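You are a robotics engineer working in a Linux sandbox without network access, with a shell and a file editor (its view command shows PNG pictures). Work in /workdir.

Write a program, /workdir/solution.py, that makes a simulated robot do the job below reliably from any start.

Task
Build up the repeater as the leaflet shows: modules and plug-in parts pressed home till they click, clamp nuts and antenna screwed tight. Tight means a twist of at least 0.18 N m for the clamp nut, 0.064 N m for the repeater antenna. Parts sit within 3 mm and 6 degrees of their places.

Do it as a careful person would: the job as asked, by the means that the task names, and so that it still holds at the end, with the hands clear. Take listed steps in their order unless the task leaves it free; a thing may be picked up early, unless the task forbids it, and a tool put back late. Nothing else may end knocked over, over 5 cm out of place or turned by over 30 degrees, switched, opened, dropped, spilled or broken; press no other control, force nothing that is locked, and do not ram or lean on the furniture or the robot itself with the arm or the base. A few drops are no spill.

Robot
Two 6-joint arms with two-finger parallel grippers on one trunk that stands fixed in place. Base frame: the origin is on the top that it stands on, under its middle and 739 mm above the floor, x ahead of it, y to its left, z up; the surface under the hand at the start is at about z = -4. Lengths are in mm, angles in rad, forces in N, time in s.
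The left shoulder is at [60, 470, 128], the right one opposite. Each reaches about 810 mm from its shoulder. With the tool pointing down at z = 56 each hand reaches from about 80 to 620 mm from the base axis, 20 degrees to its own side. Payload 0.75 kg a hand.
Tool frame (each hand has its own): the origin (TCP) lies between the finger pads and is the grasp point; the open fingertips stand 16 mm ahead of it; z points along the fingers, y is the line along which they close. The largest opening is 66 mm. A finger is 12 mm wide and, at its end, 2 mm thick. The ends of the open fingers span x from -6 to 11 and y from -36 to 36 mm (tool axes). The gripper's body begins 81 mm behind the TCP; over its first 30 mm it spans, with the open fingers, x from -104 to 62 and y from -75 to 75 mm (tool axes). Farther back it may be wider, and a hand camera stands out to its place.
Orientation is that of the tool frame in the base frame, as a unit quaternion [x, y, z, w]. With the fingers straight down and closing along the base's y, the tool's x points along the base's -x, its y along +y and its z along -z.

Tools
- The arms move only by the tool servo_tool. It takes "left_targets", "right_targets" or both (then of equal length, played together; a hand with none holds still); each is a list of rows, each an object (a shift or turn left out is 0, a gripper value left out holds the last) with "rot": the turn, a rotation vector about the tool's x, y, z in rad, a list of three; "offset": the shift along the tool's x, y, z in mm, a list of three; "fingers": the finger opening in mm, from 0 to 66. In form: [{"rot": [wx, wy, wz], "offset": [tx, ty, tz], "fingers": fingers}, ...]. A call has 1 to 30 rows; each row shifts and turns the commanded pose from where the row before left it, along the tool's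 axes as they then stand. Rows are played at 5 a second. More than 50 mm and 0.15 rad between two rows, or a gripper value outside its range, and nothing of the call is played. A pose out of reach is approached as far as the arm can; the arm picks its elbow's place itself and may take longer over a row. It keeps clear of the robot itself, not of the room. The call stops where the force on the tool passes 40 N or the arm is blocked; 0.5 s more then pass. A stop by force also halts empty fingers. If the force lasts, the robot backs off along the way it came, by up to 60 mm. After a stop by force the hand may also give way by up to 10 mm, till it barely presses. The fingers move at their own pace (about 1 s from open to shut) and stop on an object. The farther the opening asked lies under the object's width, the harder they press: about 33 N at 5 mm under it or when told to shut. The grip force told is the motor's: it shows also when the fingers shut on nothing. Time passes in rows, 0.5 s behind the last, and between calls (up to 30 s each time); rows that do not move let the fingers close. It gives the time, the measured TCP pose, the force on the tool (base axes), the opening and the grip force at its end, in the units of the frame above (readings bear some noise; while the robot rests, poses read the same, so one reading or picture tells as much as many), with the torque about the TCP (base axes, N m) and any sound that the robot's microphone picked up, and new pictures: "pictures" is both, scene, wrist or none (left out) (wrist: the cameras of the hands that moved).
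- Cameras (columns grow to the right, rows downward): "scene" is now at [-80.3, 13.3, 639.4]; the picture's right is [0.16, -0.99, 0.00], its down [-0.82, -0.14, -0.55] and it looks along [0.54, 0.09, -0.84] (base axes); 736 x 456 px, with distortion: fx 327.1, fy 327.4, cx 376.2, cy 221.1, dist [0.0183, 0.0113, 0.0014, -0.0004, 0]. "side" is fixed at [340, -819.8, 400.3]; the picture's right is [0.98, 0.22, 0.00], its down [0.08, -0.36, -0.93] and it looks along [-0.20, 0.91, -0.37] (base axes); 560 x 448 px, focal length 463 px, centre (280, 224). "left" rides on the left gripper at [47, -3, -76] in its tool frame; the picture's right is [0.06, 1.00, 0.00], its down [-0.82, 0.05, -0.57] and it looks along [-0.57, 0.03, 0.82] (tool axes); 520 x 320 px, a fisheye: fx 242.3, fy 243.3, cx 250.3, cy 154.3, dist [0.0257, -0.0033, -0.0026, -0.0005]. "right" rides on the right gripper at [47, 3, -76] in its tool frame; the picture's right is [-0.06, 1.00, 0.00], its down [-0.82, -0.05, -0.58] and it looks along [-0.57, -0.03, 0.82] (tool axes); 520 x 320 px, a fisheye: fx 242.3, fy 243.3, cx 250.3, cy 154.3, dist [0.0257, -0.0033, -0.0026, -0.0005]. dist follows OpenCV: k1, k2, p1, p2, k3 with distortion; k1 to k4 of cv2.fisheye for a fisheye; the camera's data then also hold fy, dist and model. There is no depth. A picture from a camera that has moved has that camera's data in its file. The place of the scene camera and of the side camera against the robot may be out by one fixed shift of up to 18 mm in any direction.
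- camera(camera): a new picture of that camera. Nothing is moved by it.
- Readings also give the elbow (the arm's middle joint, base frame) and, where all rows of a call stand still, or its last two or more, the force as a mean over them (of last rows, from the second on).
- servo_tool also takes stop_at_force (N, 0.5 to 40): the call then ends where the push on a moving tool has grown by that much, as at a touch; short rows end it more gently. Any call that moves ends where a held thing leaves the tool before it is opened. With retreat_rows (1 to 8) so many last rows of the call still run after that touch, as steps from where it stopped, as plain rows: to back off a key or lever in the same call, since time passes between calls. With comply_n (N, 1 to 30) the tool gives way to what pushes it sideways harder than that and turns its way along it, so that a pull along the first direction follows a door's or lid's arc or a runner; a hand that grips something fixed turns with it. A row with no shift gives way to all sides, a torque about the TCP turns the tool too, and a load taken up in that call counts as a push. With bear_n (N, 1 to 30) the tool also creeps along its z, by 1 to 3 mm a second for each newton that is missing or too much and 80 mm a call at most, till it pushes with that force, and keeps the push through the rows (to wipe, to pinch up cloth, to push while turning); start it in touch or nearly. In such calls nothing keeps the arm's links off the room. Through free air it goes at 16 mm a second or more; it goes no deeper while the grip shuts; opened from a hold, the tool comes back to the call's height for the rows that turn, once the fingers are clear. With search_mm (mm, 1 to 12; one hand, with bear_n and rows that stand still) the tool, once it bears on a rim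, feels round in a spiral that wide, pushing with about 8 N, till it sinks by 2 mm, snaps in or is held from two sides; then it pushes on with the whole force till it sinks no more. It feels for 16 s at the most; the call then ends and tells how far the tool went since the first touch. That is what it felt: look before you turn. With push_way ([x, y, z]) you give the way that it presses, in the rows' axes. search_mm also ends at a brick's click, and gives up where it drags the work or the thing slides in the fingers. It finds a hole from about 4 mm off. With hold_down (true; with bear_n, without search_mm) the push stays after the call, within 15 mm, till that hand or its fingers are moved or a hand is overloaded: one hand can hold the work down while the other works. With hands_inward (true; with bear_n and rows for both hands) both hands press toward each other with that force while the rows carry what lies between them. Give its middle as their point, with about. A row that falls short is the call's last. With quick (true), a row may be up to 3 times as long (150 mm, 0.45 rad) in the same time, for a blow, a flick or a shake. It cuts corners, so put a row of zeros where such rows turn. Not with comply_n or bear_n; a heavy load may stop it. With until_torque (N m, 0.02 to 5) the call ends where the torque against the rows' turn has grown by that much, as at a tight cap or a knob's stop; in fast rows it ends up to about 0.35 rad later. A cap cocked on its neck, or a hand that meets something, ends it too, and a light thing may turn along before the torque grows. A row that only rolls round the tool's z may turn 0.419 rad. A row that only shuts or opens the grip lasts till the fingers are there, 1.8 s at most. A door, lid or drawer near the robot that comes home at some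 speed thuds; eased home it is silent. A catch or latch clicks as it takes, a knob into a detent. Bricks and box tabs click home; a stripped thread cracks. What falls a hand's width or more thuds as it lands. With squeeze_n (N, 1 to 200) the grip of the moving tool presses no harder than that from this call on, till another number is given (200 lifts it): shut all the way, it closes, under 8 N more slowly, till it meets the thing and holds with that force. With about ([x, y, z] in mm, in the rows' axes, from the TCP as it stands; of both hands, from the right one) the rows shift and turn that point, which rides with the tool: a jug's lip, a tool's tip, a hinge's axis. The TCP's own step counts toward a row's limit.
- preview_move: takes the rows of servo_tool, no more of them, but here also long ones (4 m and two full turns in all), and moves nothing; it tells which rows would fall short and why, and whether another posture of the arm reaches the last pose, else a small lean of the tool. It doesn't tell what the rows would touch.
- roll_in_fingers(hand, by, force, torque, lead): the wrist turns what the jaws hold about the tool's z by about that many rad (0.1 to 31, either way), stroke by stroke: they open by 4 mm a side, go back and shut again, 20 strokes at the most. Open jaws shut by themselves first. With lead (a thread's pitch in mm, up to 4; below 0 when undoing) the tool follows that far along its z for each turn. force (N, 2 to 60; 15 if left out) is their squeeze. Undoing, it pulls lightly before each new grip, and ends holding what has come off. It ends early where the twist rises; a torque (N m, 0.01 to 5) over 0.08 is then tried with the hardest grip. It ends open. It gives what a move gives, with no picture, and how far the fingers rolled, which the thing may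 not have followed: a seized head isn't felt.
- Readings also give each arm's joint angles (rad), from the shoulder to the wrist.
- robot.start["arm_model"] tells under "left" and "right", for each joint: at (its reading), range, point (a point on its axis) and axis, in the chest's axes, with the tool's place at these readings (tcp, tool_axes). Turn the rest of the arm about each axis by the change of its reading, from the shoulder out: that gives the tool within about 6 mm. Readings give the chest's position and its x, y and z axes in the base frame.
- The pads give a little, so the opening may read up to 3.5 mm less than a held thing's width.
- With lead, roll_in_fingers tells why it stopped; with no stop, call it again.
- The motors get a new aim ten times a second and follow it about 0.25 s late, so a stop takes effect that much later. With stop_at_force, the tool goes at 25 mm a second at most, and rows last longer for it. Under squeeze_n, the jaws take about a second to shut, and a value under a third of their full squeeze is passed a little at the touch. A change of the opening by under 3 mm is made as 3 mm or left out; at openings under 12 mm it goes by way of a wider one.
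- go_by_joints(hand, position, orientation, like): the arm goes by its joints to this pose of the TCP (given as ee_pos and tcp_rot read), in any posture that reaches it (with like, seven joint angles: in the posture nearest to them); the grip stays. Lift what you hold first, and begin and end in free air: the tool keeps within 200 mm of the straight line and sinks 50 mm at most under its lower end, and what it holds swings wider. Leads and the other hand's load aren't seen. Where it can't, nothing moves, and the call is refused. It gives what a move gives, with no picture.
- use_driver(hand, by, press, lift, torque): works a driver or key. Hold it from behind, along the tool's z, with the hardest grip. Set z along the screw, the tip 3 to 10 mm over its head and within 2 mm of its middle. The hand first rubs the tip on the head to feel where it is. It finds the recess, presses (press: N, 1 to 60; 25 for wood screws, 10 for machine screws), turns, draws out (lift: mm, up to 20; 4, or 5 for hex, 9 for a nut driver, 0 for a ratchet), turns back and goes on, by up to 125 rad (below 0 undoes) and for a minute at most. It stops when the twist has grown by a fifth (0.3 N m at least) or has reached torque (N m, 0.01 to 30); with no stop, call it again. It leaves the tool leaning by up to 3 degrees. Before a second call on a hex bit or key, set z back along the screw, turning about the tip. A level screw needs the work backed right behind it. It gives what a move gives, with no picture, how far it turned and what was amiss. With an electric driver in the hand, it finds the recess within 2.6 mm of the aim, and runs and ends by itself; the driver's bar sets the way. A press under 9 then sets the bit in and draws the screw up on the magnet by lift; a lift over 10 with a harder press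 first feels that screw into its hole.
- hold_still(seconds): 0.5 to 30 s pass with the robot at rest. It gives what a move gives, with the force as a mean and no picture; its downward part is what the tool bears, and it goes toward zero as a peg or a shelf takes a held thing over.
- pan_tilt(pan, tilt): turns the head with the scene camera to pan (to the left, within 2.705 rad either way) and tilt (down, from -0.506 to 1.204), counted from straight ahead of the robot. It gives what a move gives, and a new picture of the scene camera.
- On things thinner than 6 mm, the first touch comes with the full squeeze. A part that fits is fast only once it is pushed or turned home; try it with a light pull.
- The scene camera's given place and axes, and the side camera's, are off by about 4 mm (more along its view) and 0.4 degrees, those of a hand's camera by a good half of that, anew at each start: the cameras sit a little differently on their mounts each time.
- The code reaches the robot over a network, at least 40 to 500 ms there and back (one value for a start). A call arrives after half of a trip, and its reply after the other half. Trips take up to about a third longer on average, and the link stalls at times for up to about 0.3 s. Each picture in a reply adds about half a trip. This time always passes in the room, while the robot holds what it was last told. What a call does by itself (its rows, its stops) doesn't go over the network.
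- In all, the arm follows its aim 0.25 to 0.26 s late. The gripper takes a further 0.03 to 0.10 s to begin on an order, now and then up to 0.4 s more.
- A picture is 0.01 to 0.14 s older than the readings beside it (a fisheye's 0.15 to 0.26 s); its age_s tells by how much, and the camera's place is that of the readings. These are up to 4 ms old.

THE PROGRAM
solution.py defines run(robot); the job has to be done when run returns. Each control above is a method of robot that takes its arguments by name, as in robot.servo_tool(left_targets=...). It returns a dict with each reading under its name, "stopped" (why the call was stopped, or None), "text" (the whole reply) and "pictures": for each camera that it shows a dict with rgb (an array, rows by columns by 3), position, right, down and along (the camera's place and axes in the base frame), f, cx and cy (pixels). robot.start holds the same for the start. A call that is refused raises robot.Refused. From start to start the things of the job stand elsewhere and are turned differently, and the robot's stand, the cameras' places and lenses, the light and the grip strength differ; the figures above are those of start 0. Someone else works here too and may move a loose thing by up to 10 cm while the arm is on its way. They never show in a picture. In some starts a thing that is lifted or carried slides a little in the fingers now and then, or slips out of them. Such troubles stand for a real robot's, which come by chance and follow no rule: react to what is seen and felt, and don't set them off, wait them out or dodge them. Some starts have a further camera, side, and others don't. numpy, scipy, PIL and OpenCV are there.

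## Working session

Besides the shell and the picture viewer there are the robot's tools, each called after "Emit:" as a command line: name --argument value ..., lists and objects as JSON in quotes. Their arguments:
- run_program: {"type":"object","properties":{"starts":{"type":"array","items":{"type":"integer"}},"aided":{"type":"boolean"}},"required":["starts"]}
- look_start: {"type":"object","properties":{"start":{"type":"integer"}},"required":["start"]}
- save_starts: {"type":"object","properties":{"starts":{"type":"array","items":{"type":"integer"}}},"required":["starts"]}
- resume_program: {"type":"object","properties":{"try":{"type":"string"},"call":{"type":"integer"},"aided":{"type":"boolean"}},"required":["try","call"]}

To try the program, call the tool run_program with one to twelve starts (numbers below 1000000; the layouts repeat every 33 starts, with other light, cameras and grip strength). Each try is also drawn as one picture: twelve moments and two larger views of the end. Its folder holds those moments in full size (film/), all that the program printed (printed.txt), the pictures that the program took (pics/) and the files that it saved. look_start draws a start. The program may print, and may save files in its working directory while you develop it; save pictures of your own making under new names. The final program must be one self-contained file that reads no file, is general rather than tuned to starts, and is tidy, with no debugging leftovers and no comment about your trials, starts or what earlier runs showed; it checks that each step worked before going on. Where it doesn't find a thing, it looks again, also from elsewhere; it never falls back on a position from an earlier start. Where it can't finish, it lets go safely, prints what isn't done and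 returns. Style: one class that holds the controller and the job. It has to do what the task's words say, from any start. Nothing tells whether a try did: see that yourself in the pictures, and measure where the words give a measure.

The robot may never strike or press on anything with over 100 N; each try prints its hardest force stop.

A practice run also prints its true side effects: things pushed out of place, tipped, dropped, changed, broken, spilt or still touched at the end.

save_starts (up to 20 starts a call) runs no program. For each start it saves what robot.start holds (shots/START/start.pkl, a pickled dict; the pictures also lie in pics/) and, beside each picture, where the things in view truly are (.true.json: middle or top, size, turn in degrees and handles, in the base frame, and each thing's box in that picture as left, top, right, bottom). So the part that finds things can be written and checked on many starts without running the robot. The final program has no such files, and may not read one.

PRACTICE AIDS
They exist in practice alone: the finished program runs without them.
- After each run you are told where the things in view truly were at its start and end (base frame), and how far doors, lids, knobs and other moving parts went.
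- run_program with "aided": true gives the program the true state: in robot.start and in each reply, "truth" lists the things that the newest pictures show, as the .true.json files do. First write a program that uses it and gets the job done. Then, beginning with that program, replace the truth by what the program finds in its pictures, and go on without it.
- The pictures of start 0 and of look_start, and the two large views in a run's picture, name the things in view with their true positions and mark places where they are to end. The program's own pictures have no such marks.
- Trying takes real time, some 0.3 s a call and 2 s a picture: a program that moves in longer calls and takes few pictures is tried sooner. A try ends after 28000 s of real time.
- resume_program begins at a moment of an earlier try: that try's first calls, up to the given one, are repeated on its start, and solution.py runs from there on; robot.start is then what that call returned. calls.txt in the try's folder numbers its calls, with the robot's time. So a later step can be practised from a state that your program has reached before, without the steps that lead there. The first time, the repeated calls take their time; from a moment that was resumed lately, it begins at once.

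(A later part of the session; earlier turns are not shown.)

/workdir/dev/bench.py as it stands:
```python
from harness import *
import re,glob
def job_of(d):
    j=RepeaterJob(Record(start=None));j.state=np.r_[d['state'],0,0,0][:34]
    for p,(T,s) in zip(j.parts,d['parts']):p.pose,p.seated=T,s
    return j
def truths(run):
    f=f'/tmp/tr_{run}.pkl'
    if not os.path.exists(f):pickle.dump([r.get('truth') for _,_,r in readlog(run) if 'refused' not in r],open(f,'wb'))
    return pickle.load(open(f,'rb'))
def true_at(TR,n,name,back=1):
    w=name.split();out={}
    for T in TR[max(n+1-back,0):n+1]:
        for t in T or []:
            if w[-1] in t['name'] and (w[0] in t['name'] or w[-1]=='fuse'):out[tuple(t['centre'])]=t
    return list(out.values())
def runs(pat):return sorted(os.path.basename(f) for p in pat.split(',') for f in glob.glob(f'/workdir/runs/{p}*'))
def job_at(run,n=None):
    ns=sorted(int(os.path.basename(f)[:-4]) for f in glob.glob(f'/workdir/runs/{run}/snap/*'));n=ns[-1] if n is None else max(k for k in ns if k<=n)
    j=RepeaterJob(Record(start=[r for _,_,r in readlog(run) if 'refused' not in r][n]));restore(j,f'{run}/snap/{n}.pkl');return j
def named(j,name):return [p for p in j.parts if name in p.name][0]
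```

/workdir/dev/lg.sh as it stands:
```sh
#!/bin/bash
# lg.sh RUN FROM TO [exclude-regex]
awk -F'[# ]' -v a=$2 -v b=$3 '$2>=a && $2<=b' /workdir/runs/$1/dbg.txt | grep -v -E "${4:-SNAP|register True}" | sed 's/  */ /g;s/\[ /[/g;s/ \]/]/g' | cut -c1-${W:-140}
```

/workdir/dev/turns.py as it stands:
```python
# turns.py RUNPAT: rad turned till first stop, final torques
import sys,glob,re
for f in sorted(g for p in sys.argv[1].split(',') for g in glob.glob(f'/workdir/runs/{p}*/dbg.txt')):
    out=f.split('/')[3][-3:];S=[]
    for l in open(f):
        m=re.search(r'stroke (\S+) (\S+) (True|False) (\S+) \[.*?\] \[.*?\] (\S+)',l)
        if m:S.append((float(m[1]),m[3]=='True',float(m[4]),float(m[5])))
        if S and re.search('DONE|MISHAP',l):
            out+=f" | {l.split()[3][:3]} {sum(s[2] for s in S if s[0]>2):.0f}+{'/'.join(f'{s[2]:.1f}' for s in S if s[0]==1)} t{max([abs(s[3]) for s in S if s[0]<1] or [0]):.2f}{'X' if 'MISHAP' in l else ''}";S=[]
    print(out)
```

```bash
cd /workdir && cat src/p5b_find.py && cat dev/spy.py dev/x1.py dev/build.py
```

```text
RESTING, LEANING = np.array([3, 3, 0.9, 0.01, 0.01, 0.08]), np.array([3, 3, 5, 0.2, 0.2, 0.1])
GRID = 4.0


def glance(view, shape, pose, reach, hiders=(), plane=(EX, EY)):
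    """Slides a model in a plane by up to the reach; gives the best agreement with the picture, and its pose."""
    line = outline(sight_of(view, shape, pose, hiders=hiders))
    if len(line.pixels) < 8:
        return 0.0, pose
    pitch = 2.0 / np.median(norm(line.flow[:, 0, :3]))
    steps = np.arange(-int(reach / pitch), int(reach / pitch) + 1) * pitch
    slides = np.stack(np.meshgrid(steps, steps), -1).reshape(-1, 2) @ plane
    skip = 1 + len(line.pixels) // 90
    scores = agreement(view, line, np.tensordot(slides @ view.pose[:3, :3], line.flow[::skip, :, :3], (1, 2)), skip)
    return scores.max() / (line.weights.sum() + 3) * line.unhidden ** 0.5, shift(*slides[scores.argmax()]) @ pose


def markings(views, part, pose, hiders):
    """How well the painted and the bare spots bear out a module's front and its top, each from -1 to 1."""
    points, normals = place(pose, part.spots[:, :3]), part.spots[:, 3:6] @ pose[:3, :3].T
    votes, counts, bare, axes = 0, 1, chroma((100, 96, 88)), abs(part.spots[:, 4:6])
    for view in views:
        pixels, eye = pixels_of(view, points), view.pose[:3, 3]
        seen = (dot(unit(eye - points), normals) > 0.25) & lookup(view.clear, pixels) & unhidden(eye, points, hiders)
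        strength = ((chroma(sample(view.rgb, pixels[None])[0]) - bare) / (chroma(PAINTS[part.paint]) - bare)).real
        votes += seen * np.clip((strength - 0.23) / 0.14, -1, 1) * part.spots[:, 6] @ axes
        counts += seen @ axes
    return votes / counts


def plainness(views, part, pose):
    """How well the ends of a nut or knob bear out a pose, from -1 to 1: the top is plain, the underside is not."""
    nutlike, votes = part.kind == "nut", [0.0]
    radii, levels, limit = (np.arange(4.8, 10.6, 0.4), (4, 14), 0.05) if nutlike else (np.arange(-6, 7, 3), (0, 17), 0.65)
    spokes = np.outer(np.exp(np.arange(32) * np.pi / 16 * 1j), radii)
    for view in views:
        facing = unit(place(inverse(pose), view.pose[:3, 3]) - part.middle)[2]
        points = place(pose, np.dstack([spokes.real, spokes.imag, np.full(spokes.shape, levels[int(facing > 0)])]))
        level = np.log(sample(view.rgb, pixels_of(view, points)).reshape(8, 4, -1, 3).mean((1, 3)) + 8)
        ripple = np.median((level[:, 4:] + level[:, :-4] - 2 * level[:, 2:-2]).max(1))
        if abs(facing) > 0.55:
            votes.append(np.sign(facing) * np.clip(2 - 2 * ripple / limit, -1, 0.3 if nutlike and abs(facing) > 0.95 else 0.8))
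    return max(votes, key=abs)


def credit(view, part, pose, hiders):
    """How far a fit is to be believed: less where the paint doesn't keep to its outline or much is hidden."""
    line = outline(sight_of(view, part.model, pose, hiders=hiders))
    own = np.isin(line.paints, [PAINT_NAMES.index(part.paint), PAINT_NAMES.index("any")])
    if not own.any():
        return 0.55 * line.unhidden
    inset = np.clip(2.5 * norm(line.flow[own, :1, :3]), 1.5, 4) * line.normals[own]
    found = chroma(sample(view.rgb, line.pixels[own] + np.array([-inset, inset])))
    if PAINTS[part.paint] is None:
        return min(1, 0.3 + np.mean(abs(found[0]) < 0.085)) * line.unhidden ** 0.6
    ratio = found / chroma(PAINTS[part.paint])
    within, beyond = np.mean((abs(np.angle(ratio)) < 0.2) & (abs(ratio) > [[0.35], [0.6]]) & (abs(ratio) < 1.45), 1)
    return min(1, 0.3 + 1.4 * within) * min(1, 1.1 - beyond) * line.unhidden ** 0.2


def refit(views, part, pose, spread, hiders=(), tries=2):
    """The part's pose near a guess; the spread is that of shifts of its middle and of turns about it."""
    middle, back = pose @ shift(*part.middle), shift(*-part.middle)

    def sights_at(x):
        errors = shift(*np.r_[x[6:], 0, 0, 0].reshape(-1, 3).T)
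        return [sight_of(view, part.model, nudged(middle, x) @ back, error @ view.pose, hiders)
                for view, error in zip(views, errors)]

    root = np.eye(3 + 3 * len(views))
    root[:6, :6] = np.diag(spread) if np.ndim(spread) == 1 else spread
    result = fit(sights_at, root, tries)
    result.pose = nudged(middle, result.x) @ back
    return result


def best_of(views, part, poses, reach, spread, hiders=(), plane=(EX, EY), unlikely=lambda pose: 0):
    """Fits from the few poses that look likeliest at a glance at the last view."""
    guesses = sorted((glance(views[-1], part.model, pose, reach, hiders, plane) for pose in poses),
                     key=lambda guess: unlikely(guess[1]) - guess[0])
    return [refit(views, part, pose, spread, hiders, 0) for _, pose in guesses[:3 + len(poses) // 15]]


def unsound(part, pose, supports):
    """Whether the part can't rest so: sunk in the bench, on its pins on the table, or with nothing near under it."""
    skin, middle = place(pose, part.balls[:, :3]), place(pose, part.middle)
    under, lowest = np.r_[middle + (skin - middle) * 0.9, [middle]], skin[:, 2].min()
    borne = lowest - on_top(under, supports)[:, 2] < 6 + BAR_REST * (part.kind == "bar")
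    low, high = part.model.boxes[0]
    core = balls_at(pose, np.array(list(itertools.product(*zip(low + 3.5, high - 3.5), [0]))))
    on_pins = part.kind in FLAT_PLUGS and pose[2, 2] > 0.8
    sunk = any((shape is TABLE and lowest < frame[2, 3] + (9 if on_pins else -3))
               or ((shape is CHASSIS or shape is TRAY) and clearance(core, [(shape, frame)]) < -1) for shape, frame in supports)
    return sunk or not (borne[-1] or (borne[:-1] & borne[-2::-1]).any())


def on_end(part, pose):
    return abs(pose[2, part.size.argmax()]) > 0.8


def propped(part, pose):
    """Poses in which the part leans on something with one of its four sides."""
    pivot = shift(*part.middle)
    poses = np.array([pose @ pivot @ turn("xyz"[axis], angle) @ inverse(pivot)
                      for axis in np.argsort(abs(pose[2, :3]))[:2] for angle in (-0.55, 0.55)])
    levels = place(np.r_[[pose], poses], part.balls[:, :3])[..., 2].min(1)
    return shift(z=0.8 * (levels[0] - levels[1:])) @ poses


def recognise(views, part, feet, reach, hiders=(), guesses=()):
    """The likeliest way for the part to rest near one of some points on its supports, or near a guess.

    The result's belief tells how well the pictures bear it out, and sure whether they tell its ends apart.
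    """
    flips, poses = {"module": "xyz", "nut": "x", "knob": "x"}.get(part.kind, ""), []
    step = np.clip(0.045 * norm(views[-1].pose[:3, 3] - feet[0]) / part.size.max(), 0.05, 0.3)
    for foot, rest in itertools.product(feet, part.rests[::1 + (part.kind in ("module", "knob"))] + part.stands):
        turns = max(len(part.twins) if abs(rest[2, 2]) > 0.9 else 1, 2 if flips else 1)
        poses += list(shift(*foot) @ turn("z", np.arange(0, 6.28 / turns, step)) @ rest)

    def flatness(pose):
        return max(pose[2, :3] @ rest[2, :3] for rest in part.rests)

    def unlikely(pose):
        return 0.15 * (part.holder is None and flatness(pose) < 0.7)

    def merit(result):
        result.belief = result.share * max(credit(view, part, result.pose, hiders) for view in views)
        result.belief *= 0.5 if unsound(part, result.pose, hiders) else min(0.3 + result.sought.sum() / 13, 1)
        return result.belief * result.sought.sum() / (result.sought.sum() + 4) - unlikely(result.pose)

    def ends(result):
        if part.kind == "module":
            return markings(views, part, result.pose, hiders)
        return np.full(2, plainness(views, part, result.pose))

    best = max(best_of(views, part, poses, reach, RESTING, hiders, unlikely=unlikely), key=merit)
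    best = max(best, *(refit(views, part, pose, RESTING, hiders) for pose in (*guesses, best.pose)), key=merit)
    if 0.4 * (not guesses) < best.belief < 0.8:
        poses = [*guesses, best.pose, *(propped(part, best.pose) if guesses else ())]
        leaning = max((refit(views, part, pose, LEANING, hiders, 3) for pose in poses), key=merit)
        best = leaning if leaning.belief > best.belief + 0.12 else best
    if flips:
        pivot = shift(z=min(part.middle[2], 30))
        results = [best] + [refit(views, part, best.pose @ pivot @ turn(axis, np.pi) @ inverse(pivot), RESTING, hiders, 1)
                            for axis in flips]
        best = max(results, key=lambda result: merit(result) + 0.15 * ends(result).sum())
    plain = flatness(best.pose) > 0.97 and part.kind != "antenna" and not on_end(part, best.pose)
    best.sure = (not flips or ends(best).min() > 0.45) and (plain or len(views) > 1)
    return best


def on_top(points, supports):
    """The points, raised or lowered to the highest of the (model, pose) supports at each."""
    level = np.full(points.shape[:-1], -np.inf)
    for shape, pose in supports:
        own, flat = place(inverse(pose), points), np.argsort(abs(pose[2, :3]))[:2]
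        for box in shape.boxes:
            over = ((own[..., flat] > box[0, flat]) & (own[..., flat] < box[1, flat])).all(-1)
            level[over] = np.maximum(level[over], place(pose, box)[:, 2].max())
    return np.concatenate([points[..., :2], level[..., None]], -1)


def lies_on(upper, lower):
    """Whether one part lies higher than another and reaches over it."""
    def overlaps(part, other):
        core = place(part.pose, part.middle + 0.75 * (part.balls[:, :3] - part.middle))
        return np.isfinite(on_top(core, [(other.model, other.pose)])[:, 2]).any()

    return (place(upper.pose, upper.middle)[2] > place(lower.pose, lower.middle)[2] + 2
            and (overlaps(upper, lower) or overlaps(lower, upper)))


def drape(view, ground, hiders):
    """The view's colours on a grid of points, and how much each of them counts."""
    points = place(inverse(view.pose), ground)
    pixels = project(view, points)
    seen = lookup(view.clear, pixels) & (points[..., 2] > 0)
    seen[seen] = unhidden(view.pose[:3, 3], ground[seen], hiders)
    steepness = (view.pose[2, 3] - ground[..., 2]) / norm(points)
    return sample(view.rgb, pixels), np.float32(seen * np.maximum(steepness - 0.3, 0) * (300 / norm(points)) ** 2)


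def paint_map(drapes, ground, paint):
    """How much each point of the grid stands out in the paint from its surroundings at the same height."""
    total, tiers = 0, np.rint(ground[..., 2] - ground[..., 2].min())
    gain = np.where((tiers == TRAY_AT[2]) & (paint == "light"), 4, 1)
    plain = PAINTS[paint] is None or paint in ("beige", "brown")
    for colours, weights in drapes:
        level = np.float32(likeness(colours, paint))
        for tier, limit in itertools.product(np.unique(tiers), (np.inf, 1, 0.5) if plain else ()):
            some = np.float32((tiers == tier) & (weights > 0) & (abs(level) < limit))
            level -= (tiers == tier) * cv2.blur(level * some, (31, 31)) / (cv2.blur(some, (31, 31)) + 1e-4)
        greyness = np.clip(1.8 - 14 * abs(chroma(colours)), 0, 1) if PAINTS[paint] is None else 1
        total += weights * greyness * np.clip(gain * level, 0, 1.5)
    return total / (sum(weights for _, weights in drapes) + 0.01)


def blobs(image, part, count):
    """The cells of a paint map in which the part's footprint stands out most; thin, longer streaks don't count."""
    width, length = np.sort(part.size)[1:] / 2 / GRID
    x, y = np.mgrid[(slice(-int(length) - 4, int(length) + 5),) * 2]
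    yaws = np.arange(0, np.pi, min(0.2, 0.6 * width / length))[:, None, None]
    along, across = abs(x * np.cos(yaws) + y * np.sin(yaws)), abs(y * np.cos(yaws) - x * np.sin(yaws))
    if part.kind != "module":
        image = image - np.max([cv2.morphologyEx(image, cv2.MORPH_OPEN, np.uint8(line))
                                for line in (along < length + 3.5) & (across < 0.5)], 0)
    score = np.zeros_like(image)
    for out in np.maximum(along - length, across - width):
        inner, ring = out < 0, (out > 1) & (out < 4)
        score = np.maximum(score, cv2.filter2D(image, -1, inner / inner.sum() - 0.8 * ring / ring.sum()))
    peaks = np.argwhere((score == ndimage.maximum_filter(score, int(width + length) + 1)) & (score > 0.06))
    return peaks[np.argsort(-score[tuple(peaks.T)])[:count]]


def find_grip(view, part, tool, grips, expected):
    """How a part sits in the fingers, and whether it has left the grips that it had so far."""
    def merit(result):
        return result.found.sum() / (result.sought.sum() + 8)

    spread = np.kron(np.eye(2), tool[:3, :3]) * [1.5, 0.6, 1.5, 0.012, 0.02, 0.012]
    stays, grip = max(((refit([view], part, tool @ grip, spread), grip) for grip in grips),
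                      key=lambda pair: merit(pair[0]) - 0.004 * pair[0].strain ** 2)
    if stays.share > expected - 0.08 and stays.strain < 2.5:
        return stays, False
    x, z, angle = (a.ravel() for a in np.meshgrid(range(-18, 19, 6), range(-12, 25, 6), np.arange(-24, 25, 8) * DEG))
    pivot = tool @ shift(*PAD)
    poses = pivot @ shift(x, 0, z) @ turn("y", angle) @ shift(*-PAD) @ grip
    poses = poses[(abs(place(inverse(poses), pivot[:3, 3]) - part.middle) < part.size / 2 + 7).all(1)]

    def unlikely(pose):
        step = step_of(inverse(pivot) @ pose @ inverse(grip) @ shift(*PAD))
        return ({"bar": 0.015, "antenna": 0.008}.get(part.kind, 0.004) * norm(step[:3])
                + (1.2 if part.kind == "knob" else 0.4) * norm(step[3:]))

    loose = spread * [2, 1, 2, 1, 2.5, 1]
    slid = best_of([view], part, poses, 3.5, loose, plane=tool[:3, :3:2].T, unlikely=unlikely)
    best = max(stays, *slid, key=lambda result: merit(result) - unlikely(result.pose) + 0.03 * (result is stays))
    if part.kind in FLAT_PLUGS:
        reverse = refit([view], part, best.pose @ shift(z=part.top) @ turn("y", np.pi), loose)
        best = reverse if merit(reverse) > merit(best) + 0.15 else best
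    return best, True


def plumbed(view, part, pose, known):
    """The pose, moved along the line of sight to where the part is if it has at most slid down from a known pose."""
    middle = place(pose, part.middle)
    sight, step = unit(middle - view.pose[:3, 3]), place(known, part.middle) - middle
    weighed = sight * (1, 1, 2 if norm(np.cross(sight, step)) < 2.2 else 0.03)
    return shift(*sight * (weighed @ step) / (weighed @ sight)) @ pose
# ---- dev instrumentation
exec(open('/workdir/dev/tools.py').read())
SPY=Record(job=None,n=0,f=None,ctx='')
def say(*a): SPY.job.robot.say(*[np.round(x,1) if isinstance(x,np.ndarray) and x.size>2 else x for x in a])
def keep(tag,**k):
    if SPY.f is None:SPY.f=open('spy.pkl','wb');os.makedirs('ov',exist_ok=True)
    j=SPY.job;pickle.dump((tag,j.robot.n,dict(k,parts=[(p.pose,p.seated) for p in j.parts],state=j.state)),SPY.f);SPY.f.flush()
def overlay(tag,sights):
    os.makedirs('ov',exist_ok=True);cv2.imwrite(f'ov/{SPY.job.robot.n:04d}_{tag.replace(" ","_")}.jpg',draw(sights,2,text=f'{os.getcwd().split("start")[-1]}#{SPY.job.robot.n} {tag}'),[1,80])
def B(p,T=None): return place(inverse(SPY.job.bench()),place(p.pose if T is None else T,p.middle)).round()
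def _wrap():
    global refit,recognise,fit,find_grip
    r0,c0,f0,h0=refit,recognise,fit,find_grip
    D=lambda part,a,b:step_of(inverse(a@shift(*part.middle))@b@shift(*part.middle))*U
    def fit(*a,**k):
        r=f0(*a,**k);SPY.fit=r;return r
    def refit(views,part,pose,spread,hiders=(),tries=2):
        r=r0(views,part,pose,spread,hiders,tries);who=sys._getframe(1).f_code.co_name;view=views[-1]
        if who not in('<genexpr>','<listcomp>','best_of','recognise','find_grip','check_neighbours','find_seat'):
            say(f' {who} {r.share:.2f}/{r.sought.sum():.0f}',D(part,pose,r.pose) if who=='pick' else step_of(inverse(SPY.job.chassis()@part.seat)@r.pose)*U)
            overlay(who,[sight_of(view,part.model,r.pose,hiders=hiders)]);keep(who,view=slim(view),name=part.name,pose=pose,out=r.pose,spread=spread)
        elif who=='find_seat' and r.share<.7:say(f' host {r.share:.2f}/{r.sought.sum():.0f}',D(part,pose,r.pose))
        elif who=='check_neighbours' and r.share<.55 and r.sought[0]>20:say(f' neighbour {part.name} {r.share:.2f}/{r.sought.sum():.0f}')
        return r
    def find_grip(view,part,tool,grips,expected):
        r,sl=h0(view,part,tool,grips,expected);grip=grips[-1];d=D(part,tool@grip,r.pose);say(f' {"SLID" if sl else "grip"} {r.share:.2f}/{r.sought.sum():.0f}',d)
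        overlay('grip',[sight_of(view,part.model,r.pose)]);keep('grip',view=slim(view),name=part.name,tool=tool,grip=grip,expected=expected,out=r.pose);return r,sl
    def recognise(views,part,feet,reach,hiders=(),guesses=()):
        r=c0(views,part,feet,reach,hiders,guesses);view=views[-1]
        if sys._getframe(1).f_code.co_name=='inspect':
            say(f' inspect {part.name} {view.hand} {r.belief:.2f}',r.sure,B(part,r.pose),r.pose[2,:3],r.shares.round(2).tolist());overlay('rec',[sight_of(view,part.model,r.pose,hiders=hiders)])
            keep('rec',view=slim(view),looks=len(views),name=part.name,feet=feet,reach=reach,out=r.pose,guesses=guesses)
        else:SPY.tried.setdefault(part.name,[]).append(r)
        return r
    J=RepeaterJob;g0=J.register
    def register(s,view,*a,**k):
        p=view.pose;ok=g0(s,view,*a,**k);r=SPY.fit
        say(' register',ok if r.sought.sum()>70 else 'True-few',r.shares.round(2).tolist(),r.sought.round().tolist(),difference(view.pose,p)*U,s.state[28:]*([1,1,57.3]*2));return ok
    J.register=register
    s0=J.search
    def search(s,parts,views):
        SPY.tried={};keep('search',views=[slim(v) for v in views],name=[p.name for p in parts],a=[p.ruled_out for p in parts]);old=[p.pose for p in parts];s0(s,parts,views)
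        for p,o in zip(parts,old):
            if len(parts)==1 or o is None or p.pose is None or norm(B(p)-B(p,o))>15:say(' found' if len(parts)>1 else 'SEARCH',p.name,None if p.pose is None else B(p),' '.join(f'{r.belief:.2f}'[1:]+'*'*(r.pose is p.pose) for r in SPY.tried.get(p.name,[])))
    J.search=search
    p0=J.plan
    def plan(s,part,*a,**k):
        snapshot(s);m=p0(s,part,*a,**k)
        if m is None:return say('NOPLAN',part.name)
        tl=lambda T:np.degrees(np.arccos(-T[2,2]))*np.sign(T[2,0]+1e-6);end=s.chassis()@part.seat@m.twin if m.stop is None else m.stop
        say(f'PLAN {part.name} {m.hand} w{m.width:.0f} c{m.cost:.1f} g{part.grasps.costs[m.index]:.1f} {tl(part.pose@m.grasp):.0f}>{tl(end@m.grasp):.0f}','seat' if m.stop is None else B(part,m.stop));return m
    J.plan=plan
    def tell(name):
        f=getattr(J,name)
        def g(s,*a,**k):
            say('CALL',name);r=f(s,*a,**k)
            if name=='plan_drag':say(' way',r.hand,r.way,r.pose[2,:3])
            return r
        setattr(J,name,g)
    for name in('plan_drag','lay_down','survey'):tell(name)
    f1=J.fingers
    def fingers(s,hand,w,**k):
        T=s.tool(hand);f1(s,hand,w,**k)
        if sys._getframe(1).f_code.co_name!='stroke':say(f' fingers {w:.0f} ->',s.opening(hand),'off',difference(T,tool_at(hand,s.goals[hand]))[:3],'moved',difference(s.tool(hand),T)[:3],s.reading[hand+'_grasp_force'])
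    J.fingers=fingers
    m0=J.landing
    def landing(s,part,hand,rim):
        m=m0(s,part,hand,rim);L=sys._getframe(1).f_locals
        say('miss',step_of(inverse(m.seat)@s.tool(hand)@s.grip)*U,F(s,hand),'IN' if m.entered else 'out','aim',L['aim'].round(1),'lag',(s.lag(hand)[:3]@m.seat[:3,:3]));return m
    J.landing=landing
    l0=J.glide
    def glide(s,hand,pose,*a,**k):
        l0(s,hand,pose,*a,**k);f=sys._getframe(1)
        if f.f_code.co_name=='push_home':say(' push' if s.held else ' press',hand,k['push'],difference(s.tool(hand),f.f_locals['pose'])[:3],F(s,hand))
        if f.f_code.co_name=='drag':say(' drag',s.lag(hand)[:3],F(s,hand))
    J.glide=glide
    t0=J.settle
    def settle(s,hand):
        if norm(s.lag(hand)[:3])>2.5:say(' settle',s.lag(hand)[:3],F(s,hand))
        t0(s,hand)
    J.settle=settle
    i0=J.attempt
    def attempt(s,what,step,*a):
        snapshot(s);say('BEGIN',what);r=i0(s,what,step,*a);say('DONE' if r else 'GAVE UP',what)
        return r
    J.attempt=attempt
    k0=J.stroke
    def stroke(s,part,hand,pose,angle,*a,**k):
        r=k0(s,part,hand,pose,angle,*a,**k);say(f' stroke {angle} {k.get("until_torque",0):.2f}',r,SPY.roll[-2]);return r
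    J.stroke=stroke;k1=J.roll;SPY.roll=[]
    def roll(s,hand,angle,**k):
        q=s.joints(hand)[5];g=tool_at(hand,s.goals[hand]);k1(s,hand,angle,**k);SPY.roll.append(f'{s.joints(hand)[5]-q:.2f} {difference(s.tool(hand),g)[:3].round(1)} {F(s,hand)} {s.reading[hand+"_wrist_torque"][2]} {s.opening(hand)} {s.reading[hand+"_grasp_force"]}')
    J.roll=roll
_wrap()
def F(j,h): return np.array(j.reading.get(h+'_mean force') or j.reading[h+'_contact_force'])
def snapshot(j):
    d={k:v for k,v in vars(j).items() if k not in('robot','reading','parts','held','views')};d['parts']=[{k:v for k,v in vars(p).items() if k in('pose','seated','trace')} for p in j.parts]
    d['held']=[p is j.held for p in j.parts];os.makedirs('snap',exist_ok=True);pickle.dump(d,open(f'snap/{j.robot.n}.pkl','wb'))
def print(*a,**k):
    import builtins
    if 'file' in k:return builtins.print(*a,**k)
    t=' '.join(map(str,a));e=sys.exc_info()[1]
    if e is not None:
        t=t.split(', attempt')[0]+' '+str(e).split('): ')[-1][:42]
        if not isinstance(e,RuntimeError):say('CRASH',traceback.format_exc());t='CRASH '+t
    say('MISHAP' if e else 'PRINT',t);builtins.print(f'#{SPY.job.robot.n}',t)
def run(robot):
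    robot=Rec(robot);j=SPY.job=RepeaterJob(robot)
    if not RESUME:return j.build()
    restore(j,RESUME)
    for p in j.parts:
        if not p.seated and (not j.attempt(p.name,j.install,p) or p.name==UNTIL):break
    j.attempt('withdrawing',j.withdraw)
RESUME=UNTIL=None
RESUME=None
# build.py [tail.py]: writes solution.py = src/* (+ a dev tail)
import glob,sys
def text(): return ''.join(open(f).read() for f in sorted(glob.glob('/workdir/src/p*.py')))
if __name__=='__main__':
    t=text()
    for f in sys.argv[1:]: t+='\n\n'+open(f).read()
    compile(t,'solution.py','exec');open('/workdir/solution.py','w').write(t);print(len(t.split('\n')),'lines')
```

```bash
cd /workdir && python dev/turns.py 031; W=170 dev/lg.sh 031_start271 760 800
```

```text
265 | lef 42+0.6 t0.09 | rig 37+1.0/0.9 t0.31 | ant 19+0.2 t0.09
267
268 | lef 41+0.2 t0.34 | rig 37+1.0/0.2 t0.27 | ant 19+0.1 t0.26
269 | lef 42+0.7 t0.31 | rig 38+1.0/0.1 t0.30 | ant 19+0.1 t0.23
271 | lef 41+0.6 t0.49 | rig 37+0.9 t0.31 | ant 19+0.1 t0.36X | ant 0+0.1 t0.37
272 | lef 41+0.6 t0.26 | rig 32+1.0/1.0/1.0/1.0/1.0/1.0 t0.32 | ant 19+0.1 t0.21
282 | lef 42+0.9 t0.34 | rig 38+1.0 t0.25 | ant 19+0.1 t0.22
286 | lef 41+0.5 t0.49 | rig 35+1.0/1.0/0.8 t0.29 | ant 19+0.1 t0.18
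292 | lef 42+0.2 t0.32 | rig 38+1.0/0.7 t0.21 | ant 19+0.1 t0.13
#764 2119 stroke 0.6 0.00 False 0.56 [0.8 0.8 -1.1] [5.2 6.7 0.7] 0.31 12.2 32.8
#769 2126 stroke 0.6 0.00 False 0.55 [-1.9 0.8 -2.3] [-0.6 0. 0.2] 0.36 12.3 33.5
#774 2133 stroke 0.6 0.00 False 0.55 [-1.3 1. -2.3] [1.9 4.3 -1.] 0.31 12.3 32.9
#775 2136 check_seat 0.76/35 [2.2 -4. 7.2 -3.4 -4.4 -61.5]
#775 2136 MISHAP antenna it does not stand in its seat
#777 2144 inspect antenna right 0.77 False [114. -50. 89.] [-0. 0. 1.] [0.85]
#779 2155 inspect antenna right 0.71 True [117. -52. 89.] [-0. -0. 1.] [0.8, 0.76]
#786 2176 servo_tool: stopped in row 2 (right hand): the torque grew by the amount | stopped in row 2 (right hand): the torque grew by the amount asked; the commanded pos
#789 2179 stroke 5.3 0.04 True 0.02 [-0. -0.1 0.7] [-4.2 -5.7 -0.2] -0.1 12.3 33.1
#792 2183 servo_tool: stopped in row 2 (right hand): the torque grew by the amount | stopped in row 2 (right hand): the torque grew by the amount asked; the commanded pos
#795 2187 stroke 1.0 0.07 True 0.12 [0.5 0.5 0.6] [1.1 1.6 5.1] -0.12 12.1 32.5
#800 2194 stroke 0.6 0.00 False 0.56 [-1. 0.8 -1.4] [1.8 4. -0.4] 0.31 12.3 33.3
```

```bash
cd /workdir && W=170 dev/lg.sh 031_start271 715 760; echo; W=170 dev/lg.sh 031_start272 805 835; echo;  W=170 dev/lg.sh 031_start282 670 700; grep -h "check_seat" runs/03[01]*/dbg.txt | wc -l
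```

```text
#717 2016 fingers 0 -> 12.4 off [0.3 -0.6 -0.] moved [-0.2 -0.1 -0.4] 32.9
#718 2019 grip 0.78/58 [-0. -0.5 -0.3 -2.2 0.4 -0.]
#720 2029 grip 0.78/58 [-0.1 -0.7 -1.3 -1.5 0.6 -0.]
#721 2031 grip 0.75/58 [-0.1 -0.2 -0.8 -1.8 0.6 -0.]
#724 2037 SLID 0.75/58 [0. -1.7 -1.6 -3.8 0.6 -0.1]
#724 2037 miss [0. -0.7 4.1 -1.6 0.3 -0.] [0.9 0.2 9.8] IN aim [0. 0.] lag [0.4 1.3 2.9]
#727 2042 fingers 17 -> 17.4 off [-0.1 -0.4 1.1] moved [0.2 -0.2 0.1] 0.1
#728 2046 check_seat 0.71/49 [0.3 -0.3 5.7 -1.5 0.4 -0.3]
#737 2068 stroke 5.3 0.04 False 5.30 [0.4 -0.5 -1.1] [-1.7 -3.9 0.5] 0.03 12.3 32.7
#742 2080 stroke 5.3 0.04 False 5.29 [0.3 -0.5 -1.1] [2.1 2.8 -0.1] 0.01 12.4 32.7
#747 2093 stroke 5.3 0.04 False 5.28 [0.5 0.1 -0.9] [0.8 1.1 -1.7] 0.06 12.4 33.3
#750 2100 servo_tool: stopped in row 9 (right hand): the torque grew by the amount | stopped in row 9 (right hand): the torque grew by the amount asked; the commanded pos
#753 2105 stroke 5.3 0.04 True 3.07 [0.3 -0.4 -0.2] [-0.1 2.3 0.1] -0.11 12.3 33.0
#756 2109 servo_tool: stopped in row 3 (right hand): the torque grew by the amount | stopped in row 3 (right hand): the torque grew by the amount asked; the commanded pos
#759 2112 stroke 1.0 0.07 True 0.15 [1.6 0.7 -1.1] [-4.5 -6. -0.2] -0.09 12.2 33.3

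#805 2314 inspect antenna left 0.70 False [48. -8. 97.] [0.1 -0.8 0.5] [0.75]
#806 2320 inspect antenna left 0.58 True [47. -6. 79.] [0. -1. 0.] [0.63, 0.65]
#806 2320 SEARCH antenna [-48. -7. 80.] .57* .46 .51 .28 .49 .15 .51 .62 .48 .48 .40 .63 .45 .51 .52 .38 .51 .52 .28 .26 .19 .05 .18 .23 .13 .22 .44 .00 .21 .18 .21 .21 .
#807 2331 inspect antenna left 0.73 False [-49. -11. 97.] [-0. -0.8 0.6] [0.81]
#808 2335 inspect antenna left 0.51 True [-50. -11. 95.] [-0. -0.9 0.4] [0.92, 0.3]
#810 2344 inspect antenna left 0.43 True [-50. -8. 95.] [-0. -0.9 0.4] [0.91, 0.28, 0.32]
#810 2344 PLAN antenna right w12 c0.1 g0.0 -15>-15 seat
#812 2359 approach 0.75/42 [273. 136.3 -45.1 0.2 0.1 -79.8]
#815 2365 fingers 0 -> 12.3 off [0.7 -1.1 -0.5] moved [-0.2 0.2 -0.5] 26.4
#816 2367 grip 0.87/58 [-0.5 -0.4 0.5 1.9 -0.6 -0.]
#818 2375 grip 0.83/58 [-0.4 -0.2 0.1 1.4 -0.5 -0.]
#819 2377 SLID 0.76/58 [-0.2 -0. -0.4 1.3 -0.4 -0.]
#822 2383 grip 0.77/58 [0.2 0.3 0.3 1.2 -0.7 0.]
#822 2383 miss [0.2 1.1 4. 1.5 -0.7 0.1] [1.7 7.6 13.6] IN aim [0. 0.] lag [-0.6 -0.6 1.9]
#825 2389 fingers 17 -> 17.3 off [0.1 0. -0.] moved [0.5 0.6 1.] 0.1
#826 2392 check_seat 0.70/47 [2.6 4.7 4.3 3.6 -1.9 0.6]
#826 2392 MISHAP antenna it does not stand in its seat
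#830 2410 inspect antenna left 0.89 False [118. -49. 95.] [0. 0. 1.] [0.89]

#670 1749 inspect antenna right 0.81 False [389. 89. 48.] [-0. 0.1 1.] [0.93]
#672 1760 inspect antenna right 0.72 True [387. 90. 48.] [-0. -0. 1.] [0.8, 0.81]
#672 1760 PLAN antenna right w12 c0.1 g0.0 -15>-15 seat
#674 1769 approach 0.73/41 [272.8 138.7 -45.6 0.2 -0. -130.6]
#677 1774 fingers 0 -> 12.5 off [-0.3 0.8 -0.5] moved [0. 0.7 0.1] 27.2
#678 1776 grip 0.79/59 [-0.1 -0.4 0. -0.9 0.3 0.]
#679 1782 grip 0.81/59 [-0. 0.4 0.9 -1.3 0.3 0.]
#680 1784 grip 0.77/59 [0. 0.5 0.8 -1. 0.3 0.]
#683 1790 grip 0.80/58 [-0.1 -1.2 -0.6 -1.5 0.1 -0.]
#683 1790 miss [0.2 -0.9 3. -0.4 -0.3 -0.2] [4.4 5.6 13.9] IN aim [0. 0.] lag [0.2 1. 2.3]
#686 1795 fingers 18 -> 17.5 off [0. 0. 0.] moved [-0.4 -0.5 0.4] 0.1
#687 1798 check_seat 0.83/47 [0.4 -4.5 5.8 -4.4 0. -0.2]
#687 1798 MISHAP antenna it does not stand in its seat
#690 1808 inspect antenna right 0.83 False [117. -49. 95.] [-0. 0. 1.] [0.83]
#700 1834 stroke 5.3 0.04 False 5.29 [0.3 -0.1 -3.3] [3. 6.5 0.9] 0.01 12.5 27.2
380
```

```bash
cd /workdir && cat src/p5_kit.py
```

```text
def pinches(frame, width, points, angles, depths, final=True, cost=0.0):
    """Grasps that close along a frame's y, come from its z turned by an angle, and reach a depth past a point.

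    Each row holds the tool's pose in the part's frame, the width, a cost and whether the part can be
    seated from it. Earlier points and depths are preferred.
    """
    rows = []
    for (i, point), angle, (k, depth), flip in itertools.product(enumerate(points), angles, enumerate(depths), (0, np.pi)):
        pose = shift(*point) @ frame @ turn("y", np.pi + angle * DEG) @ turn("z", flip) @ shift(*(depth * EZ - FINGER_TIP))
        rows.append(np.r_[pose.ravel(), width, cost + 0.35 * i + 0.3 * k, final])
    return np.array(rows)


def fits_hand(shape, rows):
    """Which grasps keep the hand off the part, and the fingertips too when it stands off."""
    poses, body = rows[:, :16].reshape(-1, 4, 4), [(shape, np.eye(4))]
    return ((clearance(balls_at(poses, HAND_BALLS), body) > 8)
            & (clearance(balls_at(poses, finger_balls(rows[0, 16] + 4)), body) > 1)
            & (clearance(balls_at(poses @ shift(z=-STANDOFF), finger_balls(0)), body) > 6))


STANDOFF = 48.0
ACROSS_X, ACROSS_Y, ACROSS_Z = turn("z", np.pi / 2), np.eye(4), turn("x", np.pi / 2)
UPRIGHT, UPSIDE_DOWN = np.eye(4), turn("x", np.pi)
ON_BACK, ON_FRONT = turn("x", -np.pi / 2), turn("x", np.pi / 2)
ON_LEFT, ON_RIGHT = turn("y", -np.pi / 2), turn("y", np.pi / 2)


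# By kind: how proud of its seat a part stands till it is made fast, how far it may tilt there,
# and from which side, in its own frame, a camera best sees how it lies.
KINDS = {"module": (11, 0.06, (1, 1.3, 1)), "bar": (2, 0.05, (0.3, 0.5, 1)), "nut": (6, 0.15, (0.4, 0.4, 1)),
         "link": (2, 0.2, (0.5, 1, 0.5)), "fuse": (4.5, 0.4, (0.5, 1, 0.5)), "crystal": (2, 0.25, (0.5, 1, 0.5)),
         "knob": (2, 0.2, (0.5, 0.5, 1)), "key": (4, 0.15, (0.5, 1, 0.7)), "antenna": (3.5, 0.1, (1, 1, 1))}
FLAT_PLUGS = ("link", "fuse", "crystal", "key")
PLUGS = (*FLAT_PLUGS, "knob")


def part_of(name, kind, paint, shape, seat, depth, grasps, rests, turns, spots=()):
    """A part of the kit: its seat in the chassis's frame, how deep it goes in, and in how many turns it looks alike."""
    low, high = np.min(shape.boxes, (0, 1)), np.max(shape.boxes, (0, 1))
    corners = np.array(list(itertools.product(*zip(low, high))))
    skin = np.array(list(itertools.product(*(np.linspace(a, b, int((b - a) / 16) + 2) for a, b in zip(low, high)))))
    middle, grasps = (low + high) / 2, np.vstack([rows[fits_hand(shape, rows)] for rows in grasps])
    slant = np.arccos(unit(place(grasps[:, :16].reshape(-1, 4, 4), HAND_CAMERA))[:, 2]) / DEG
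    views = 0.04 * np.maximum(abs(slant - 34) - 16, 0) + 5 * (slant > 55)
    proud, tilt, side = KINDS[kind]
    return Record(
        proud=proud, tilt=tilt, sides=np.array(list(itertools.product((-1, 1), repeat=3))) * side,
        lift=75.0 if kind == "module" else 40.0,
        name=name, kind=kind, paint=paint, model=shape, seat=shift(*seat), depth=depth, spots=np.reshape(spots, (-1, 7)),
        middle=middle, size=high - low, top=high[2], balls=np.c_[skin, np.zeros(len(skin))],
        rests=[shift(z=-place(rest, corners - middle)[:, 2].min()) @ rest @ shift(*-middle) for rest in rests],
        twins=turn("z", np.arange(turns) * 2 * np.pi / turns),
        grasps=Record(poses=grasps[:, :16].reshape(-1, 4, 4), widths=grasps[:, 16], costs=grasps[:, 17],
                      final=grasps[:, 18] > 0, views=views),
        tints=[paint], stands=[], holder=None, pose=None, trace=None, seated=False, ruled_out=[], misses=0)


def module(name, paint, slot):
    body = block(32, 119.3, 2.5, 59.9, paint, 0.9)
    body.edges = body.edges[body.edges[:, 8] > -0.5]
    at_foot = body.edges[:, 11] < -0.5
    body.edges[at_foot, 9:12] = -body.edges[at_foot, 6:9]
    body.boxes = solid((-16, -60, 0), (16, 60, 60)).boxes
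    pieces = [body, oblong(at(0, 32.7, 60), 24.8, 6.3, "dark"), oblong(at(0, -60, 46.1), 29.8, 9.3, "light", up=EZ)]
    pieces += [disc(at(x, -60, z), 4, "light", EZ) for x in (-11, 11) for z in (34.1, 55)]
    pieces += [oblong(at(16 * side, 0, 30), 70.2, 30.3, "light", side * EY, EZ) for side in (-1, 1)]
    pieces += [disc(at(x, LINK_Y, 60), 5.3, "dark") for x in (-9, 9) if abs(BAYS[paint] + x) < 80]
    pieces += [oblong(at(0, FRONT_Y, 60), *slot, "dark"),
               rod(4.3, (60, 70), "light", y=REAR_Y) if paint == "green" else oblong(at(0, REAR_Y, 60), *slot, "dark")]
    spots = [(x, 60 * side, z, 0, side, 0, side) for x in (-8, -4, 0, 4, 8) for z in (44, 48) for side in (-1, 1)]
    spots += [(x, y, 30 + 30 * side, 0, 0, side, side) for x in (-8, 8) for y in (-38, -25, 0, 25, 42) for side in (-1, 1)]
    grasps = [pinches(ACROSS_X, 32, [(0, 0, 42), (0, -18, 42), (0, 18, 42)], range(-180, 180, 10), [3]),
              pinches(ACROSS_Z, 60, [(0, -4, 30), (0, -30, 30), (0, 34, 30)], range(0, 360, 10), [3, -4], final=False)]
    return part_of(name, "module", paint, model(*pieces), (BAYS[paint], -0.3, BAY_FLOOR), 25.3, grasps,
                   [ON_LEFT, ON_RIGHT, UPRIGHT, UPSIDE_DOWN, ON_BACK, ON_FRONT], 1, spots)


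def plug(name, kind, paint, shape, x, y, body, depth):
    """A flat plug-in part; its frame lies under the middle of its body."""
    width, thickness, height = body
    span = height if kind == "link" else height + depth
    grasps = [pinches(ACROSS_X, width, [(0, 0, height - d) for d in (11, 8.5, 6)], np.arange(-135, 136, 7.5), [4, 2, 0]),
              pinches(ACROSS_Y, thickness, [(0, 0, height - 12)], range(-30, 31, 15), [0], cost=0.3),
              pinches(ACROSS_Y, thickness, [(0, 0, height - 12)], (-90, -60, -45, 45, 60, 90), [0], cost=1.5),
              pinches(ACROSS_Z, span, [(0, 0, height - span / 2)], range(0, 360, 15), [3, 1], final=False, cost=1.5)]
    part = part_of(name, kind, paint, shape, (x, y, MODULE_TOP), depth, grasps, [ON_BACK, ON_LEFT, UPSIDE_DOWN], 2)
    part.rests, part.stands = part.rests[:1], part.rests[1:] + [UPRIGHT]
    return part


def on_faces(thickness, z, width, height, paint):
    """Print or trim on both faces of a flat part."""
    return [oblong(at(0, side * thickness / 2, z), width, height, paint, -side * EX, EZ) for side in (-1, 1)]


def link(name, paint, x):
    shape = model(weighted(block(43.8, 11.7, 0, 19.8, paint, 2.3), 0.5 if paint == "dark" else 1),
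                  *(weighted(rod(4.2, (-9.7, 0), "gold", x), 1.5) for x in (-17, 17)),
                  *on_faces(12.1, 11, 20, 6.4, "dark" if paint == "light" else "light"))
    return plug(name, "link", paint, shape, x, LINK_Y, (44, 12, 20), 10)


def fuse(name, y):
    shape = model(block(25.8, 9, 0, 19.9, "beige", 1), block(20.3, 3.7, -8, 1.5, "light", 1.5))
    return plug(name, "fuse", "beige", shape, BAYS["red"], y, (26, 9, 20), 8)


def crystal(name, paint, bay, y):
    shape = model(block(19.5, 10.3, -0.5, 23.4, paint, 2.5), *on_faces(11.4, 1, 20.7, 2.9, "light"),
                  block(12, 5.7, -8.4, 1, "gold", 1.5), solid((-10, -5.5, 0), (10, 5.5, 2)))
    return plug(name, "crystal", paint, shape, BAYS[bay], y, (20, 11, 24), 8)


def plan_key():
    shape = model(block(18, 9.2, 0, 34.2, "red", 2.5), block(12, 5.7, -8.4, 1, "gold", 1.5))
    part = plug("plan key", "key", "red", shape, BAYS["green"], FRONT_Y, (18, 9, 34), 8)
    part.holder = TRAY_AT + (90, -80, 0)
    return part


def knob():
    grasps = [pinches(ACROSS_X, 20, [(0, 0, 9)], np.arange(-180, 180, 7.5), [4, 1])]
    return part_of("squelch knob", "knob", "dark", model(rod(19.1, (0, 17), "dark")), (BAYS["green"], REAR_Y, MODULE_TOP), 10,
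                   grasps, [UPRIGHT, UPSIDE_DOWN, ON_BACK], 24)


def nut(name, x):
    shape = model(disc(at(0, 0, 14), 24.9, "any"), disc(at(0, 0, 14), 6, "dark"), disc(at(0, 0, 4), 24.9, "any", -EY),
                  disc(at(0, 0, 0), 13, "any", -EY), disc(at(0, 0, 0), 6, "dark", -EY),
                  solid((-12.5, -12.5, 4), (12.5, 12.5, 14)), solid((-6, -6, 0), (6, 6, 4)))
    grasps = [pinches(ACROSS_X, 25, [(0, 0, 9)], np.arange(-180, 180, 7.5), [3.5, 2, 0])]
    part = part_of(name, "nut", "light", shape, (x, POST_Y, MODULE_TOP + 10), STUD_TOP - MODULE_TOP - 10, grasps,
                   [UPRIGHT, UPSIDE_DOWN, ON_BACK, turn("x", 0.75), turn("x", -0.75)], 24)
    part.rests, part.stands = part.rests[:3], part.rests[3:]
    # Bare metal is light only where it mirrors a lamp.
    part.tints.append("warm")
    return part


def antenna():
    body = rod((15.8, 15, 12.5, 11.7), (0, 24, 38, 84), "dark")
    body.edges = body.edges[body.edges[:, 8] < 0.5]
    shape = model(body, disc(at(0, 0, 84), 11.5, "any"))
    grasps = [pinches(ACROSS_X, 12, [(0, 0, 60), (0, 0, 45)], range(-75, 76, 15), [3])]
    part = part_of("antenna", "antenna", "dark", shape, SOCKET, 9, grasps, [ON_BACK], 24)
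    part.stands = [shift(z=-12), *shift(z=-12) @ turn("z", np.arange(0, 360, 60) * DEG) @ turn("x", 0.11)]
    part.holder = TRAY_AT + (90, 80, 0)
    return part


def clamp_bar():
    shape = model(oblong(at(0, 0, 10), 255.5, 15.4, "light"), solid((-128, -8, 0), (128, 8, 10)),
                  *(disc(at(x, 0, 10), 6.6, "dark") for x in (-POST_X, POST_X)))
    grasps = [pinches(ACROSS_Y, 16, [(0, 0, 5), (-15, 0, 5), (15, 0, 5)], range(-30, 31, 10), [2.5, 1])]
    return part_of("clamp bar", "bar", "light", shape, (0, POST_Y, MODULE_TOP), STUD_TOP - MODULE_TOP, grasps, [UPRIGHT], 2)


LINK_Y, FRONT_Y, REAR_Y = -48, -16, 14


def kit():
    """The parts in the leaflet's order."""
    return [module("power module", "red", (21.4, 4.5)), module("receiver module", "blue", (12.7, 6.1)),
            module("control module", "green", (12.7, 6.1)), module("transmitter module", "yellow", (12.7, 6.1)),
            clamp_bar(), nut("left clamp nut", -POST_X), nut("right clamp nut", POST_X),
            link("orange link", "orange", -52), link("white link", "light", 0), link("black link", "dark", 52),
            fuse("rear fuse", REAR_Y), fuse("front fuse", FRONT_Y),
            crystal("teal crystal", "teal", "blue", REAR_Y), crystal("purple crystal", "purple", "blue", FRONT_Y),
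            crystal("brown crystal", "brown", "yellow", REAR_Y), crystal("pink crystal", "pink", "yellow", FRONT_Y),
            knob(), plan_key(), antenna()]
```

```bash
cd /workdir && for d in runs/02[89]_* runs/03[01]_*; do awk '/BEGIN antenna/{f=1} f&&/check_seat/{print FILENAME": "$0}' $d/dbg.txt | sed 's/runs\///; s/\/dbg.txt//; s/_start/ /' ; done; cd dev && python cr.py 3 400 120 '031_start271:antenna:775:775:check_seat' '031_start272:antenna:826:826:check_seat' '031_start282:antenna:687:687:check_seat'
```

```text
028 231: #749 2043  check_seat 0.84/37 [ 2.   5.4  3.2  3.9 -1.4 -0.5]
028 231: #800 2154  check_seat 0.77/35 [  0.4   0.2   2.9   1.   -0.2 172.3]
028 233: #822 2114  check_seat 0.90/44 [ 0.2 -0.3  4.2 -0.8  0.1 -0.1]
028 233: #869 2195  check_seat 0.90/35 [ -0.2   0.3   3.9  -0.6  -0.4 -52.4]
028 235: #864 2288  check_seat 0.87/44 [ 1.1  0.3  3.1  0.5 -0.7 -0.4]
028 235: #912 2372  check_seat 0.86/38 [  0.2  -0.3   2.9  -0.5  -1.  -66.5]
028 244: #762 1821  check_seat 0.94/43 [ 0.1  0.2  5.2 -0.7  0.2 -0.6]
028 244: #809 1898  check_seat 0.87/34 [  0.2   0.4   2.9  -0.3  -0.2 -64.5]
028 245: #771 1942  check_seat 0.85/43 [ 0.5  0.3  4.3  0.5 -1.1  0.8]
028 245: #819 2031  check_seat 0.93/35 [ -0.    0.3   3.1  -0.4  -0.4 -63.2]
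028 246: #671 1697  check_seat 0.95/44 [ 0.5 -0.7  3.7 -0.9 -0.  -0.2]
028 246: #718 1777  check_seat 0.91/35 [  0.1   0.3   3.6  -0.6  -0.3 -58.1]
028 247: #880 2484  check_seat 0.95/44 [ 0.3 -0.8  3.6 -0.4  0.1 -0.2]
028 247: #927 2561  check_seat 0.88/34 [  0.2   0.3   2.6  -0.2  -0.2 -58.9]
029 249: #903 2117  check_seat 0.91/44 [ 0.4 -0.   4.9 -1.1  0.1 -0.5]
029 249: #950 2197  check_seat 0.82/37 [ -0.    1.4   3.9  -0.2   0.  -55.9]
029 250: #957 2244  check_seat 0.66/45 [ 0.1 -4.   1.7 -3.3 -0.2 -0.4]
029 250: #1007 2337  check_seat 0.84/27 [ -1.6   0.9   0.2   1.   -0.7 179.4]
029 251: #857 2170  check_seat 0.32/45 [ 0.1 -4.3  4.7 -2.4 -0.9 -0. ]
029 252: #798 2174  check_seat 0.95/44 [ 0.1 -0.1  4.9 -0.9  0.  -0. ]
029 252: #845 2260  check_seat 0.86/35 [ -0.1   0.5   3.5  -0.3  -0.2 -66.7]
029 253: #914 2253  check_seat 0.91/44 [ 0.4 -0.9  2.2 -0.3  0.2  0.2]
029 253: #961 2335  check_seat 0.88/35 [  0.6   0.1   1.9  -0.5  -0.4 -63.4]
029 254: #698 2069  check_seat 0.96/44 [ 0.2 -0.9  3.5 -0.5  0.2 -0.1]
029 254: #745 2168  check_seat 0.89/34 [ -0.1   0.4   2.8  -0.1  -0.3 -53.2]
029 281: #724 1822  check_seat 0.93/44 [ 0.3  0.2  5.2 -0.6 -0.  -0.2]
029 281: #771 1900  check_seat 0.82/34 [  0.    0.3   2.9  -0.   -0.3 -53.2]
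029 289: #694 1905  check_seat 0.90/44 [ 0.1 -1.2  2.6 -0.4  0.1 -0.2]
029 289: #741 1992  check_seat 0.83/35 [ -0.    0.2   2.8  -0.4  -0.4 -53.1]
030 283: #729 1846  check_seat 0.69/59 [-0.1  0.5  4.6  1.3  0.3  0.1]
030 283: #779 1942  check_seat 0.76/53 [  0.4  -0.    2.7   0.2  -0.  179.2]
030 284: #729 1969  check_seat 0.83/59 [ 0.1  0.1  6.2  0.9 -1.6  0.8]
030 284: #779 2064  check_seat 0.78/51 [  0.4  -0.7   6.   -1.5  -1.9 -67.8]
030 288: #1255 3940  check_seat 0.88/63 [ 0.5  0.4  4.3  1.2 -0.8 -0.2]
030 288: #1303 4026  check_seat 0.70/50 [  -0.1    0.4    3.6   -1.2    0.3 -170.7]
030 290: #743 2049  check_seat 0.82/61 [ 0.2  1.1  3.   0.3 -0.4  0. ]
030 290: #793 2155  check_seat 0.69/48 [   0.7    1.3    0.     0.9    1.5 -179.2]
030 291: #817 2251  check_seat 0.83/59 [ 0.3  0.1  5.6 -0.6  0.1  0.4]
030 291: #864 2332  check_seat 0.79/49 [  1.1  -1.8   7.2  -1.9  -2.6 -63.4]
030 293: #715 1828  check_seat 0.64/60 [ 0.2  0.9  4.4  2.8 -1.1  0.3]
030 293: #767 1924  check_seat 0.78/52 [  1.1  -1.6   5.5  -1.4  -2.6 -53.8]
030 294: #722 1869  check_seat 0.83/59 [ 0.3  0.4  6.5 -1.1  0.1 -0.3]
030 294: #769 1952  check_seat 0.80/52 [ -0.    0.5   5.4  -0.6  -0.9 -53.8]
030 295: #729 1847  check_seat 0.78/59 [-0.  -0.1  7.7  1.3 -0.5  0.1]
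030 295: #779 1944  check_seat 0.76/51 [  0.2   1.4   3.9   1.5  -0.9 170.5]
030 296: #1062 2413  check_seat 0.89/62 [ 0.1  0.1  5.5  1.8 -1.  -0.1]
030 296: #1112 2506  check_seat 0.80/51 [  0.1   0.    5.6  -0.9  -1.3 -65.3]
031 265: #787 2129  check_seat 0.73/51 [-0.8  1.   4.7  0.6  1.3  0.3]
031 265: #838 2229  check_seat 0.71/42 [  0.3   0.    2.8   0.8   0.3 177.8]
031 268: #745 2140  check_seat 0.70/50 [ 0.2  0.2  5.1  1.  -0.7  0.3]
031 268: #793 2237  check_seat 0.80/36 [  1.4  -3.7   8.3  -3.3  -4.  -66.2]
031 269: #724 2181  check_seat 0.76/52 [ 0.2  0.1  5.8 -1.5  0.1  0.1]
031 269: #771 2282  check_seat 0.75/41 [  0.    0.2   2.6  -1.   -1.3 -63.2]
031 271: #728 2046  check_seat 0.71/49 [ 0.3 -0.3  5.7 -1.5  0.4 -0.3]
031 271: #775 2136  check_seat 0.76/35 [  2.2  -4.    7.2  -3.4  -4.4 -61.5]
031 271: #811 2211  check_seat 0.79/36 [  2.   -3.7   6.4  -3.1  -4.3 -61.5]
031 272: #826 2392  check_seat 0.70/47 [ 2.6  4.7  4.3  3.6 -1.9  0.6]
031 272: #877 2504  check_seat 0.65/41 [  0.5   1.7   4.    1.4  -1.8 174.4]
031 282: #687 1798  check_seat 0.83/47 [ 0.4 -4.5  5.8 -4.4  0.  -0.2]
031 282: #738 1900  check_seat 0.82/41 [  0.    0.3   1.9  -0.8  -1.3 -56.3]
031 286: #729 2113  check_seat 0.76/51 [-0.   0.5  6.4 -1.3  0.4 -0.4]
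031 286: #776 2209  check_seat 0.72/41 [  0.2  -0.2   3.1  -1.4  -1.7 -63.4]
031 292: #738 1866  check_seat 0.76/51 [-0.   0.3  6.2 -1.6  0.4 -0.6]
031 292: #785 1945  check_seat 0.73/40 [  0.   -0.1   2.3  -1.3  -1.5 -56.2]
3
```

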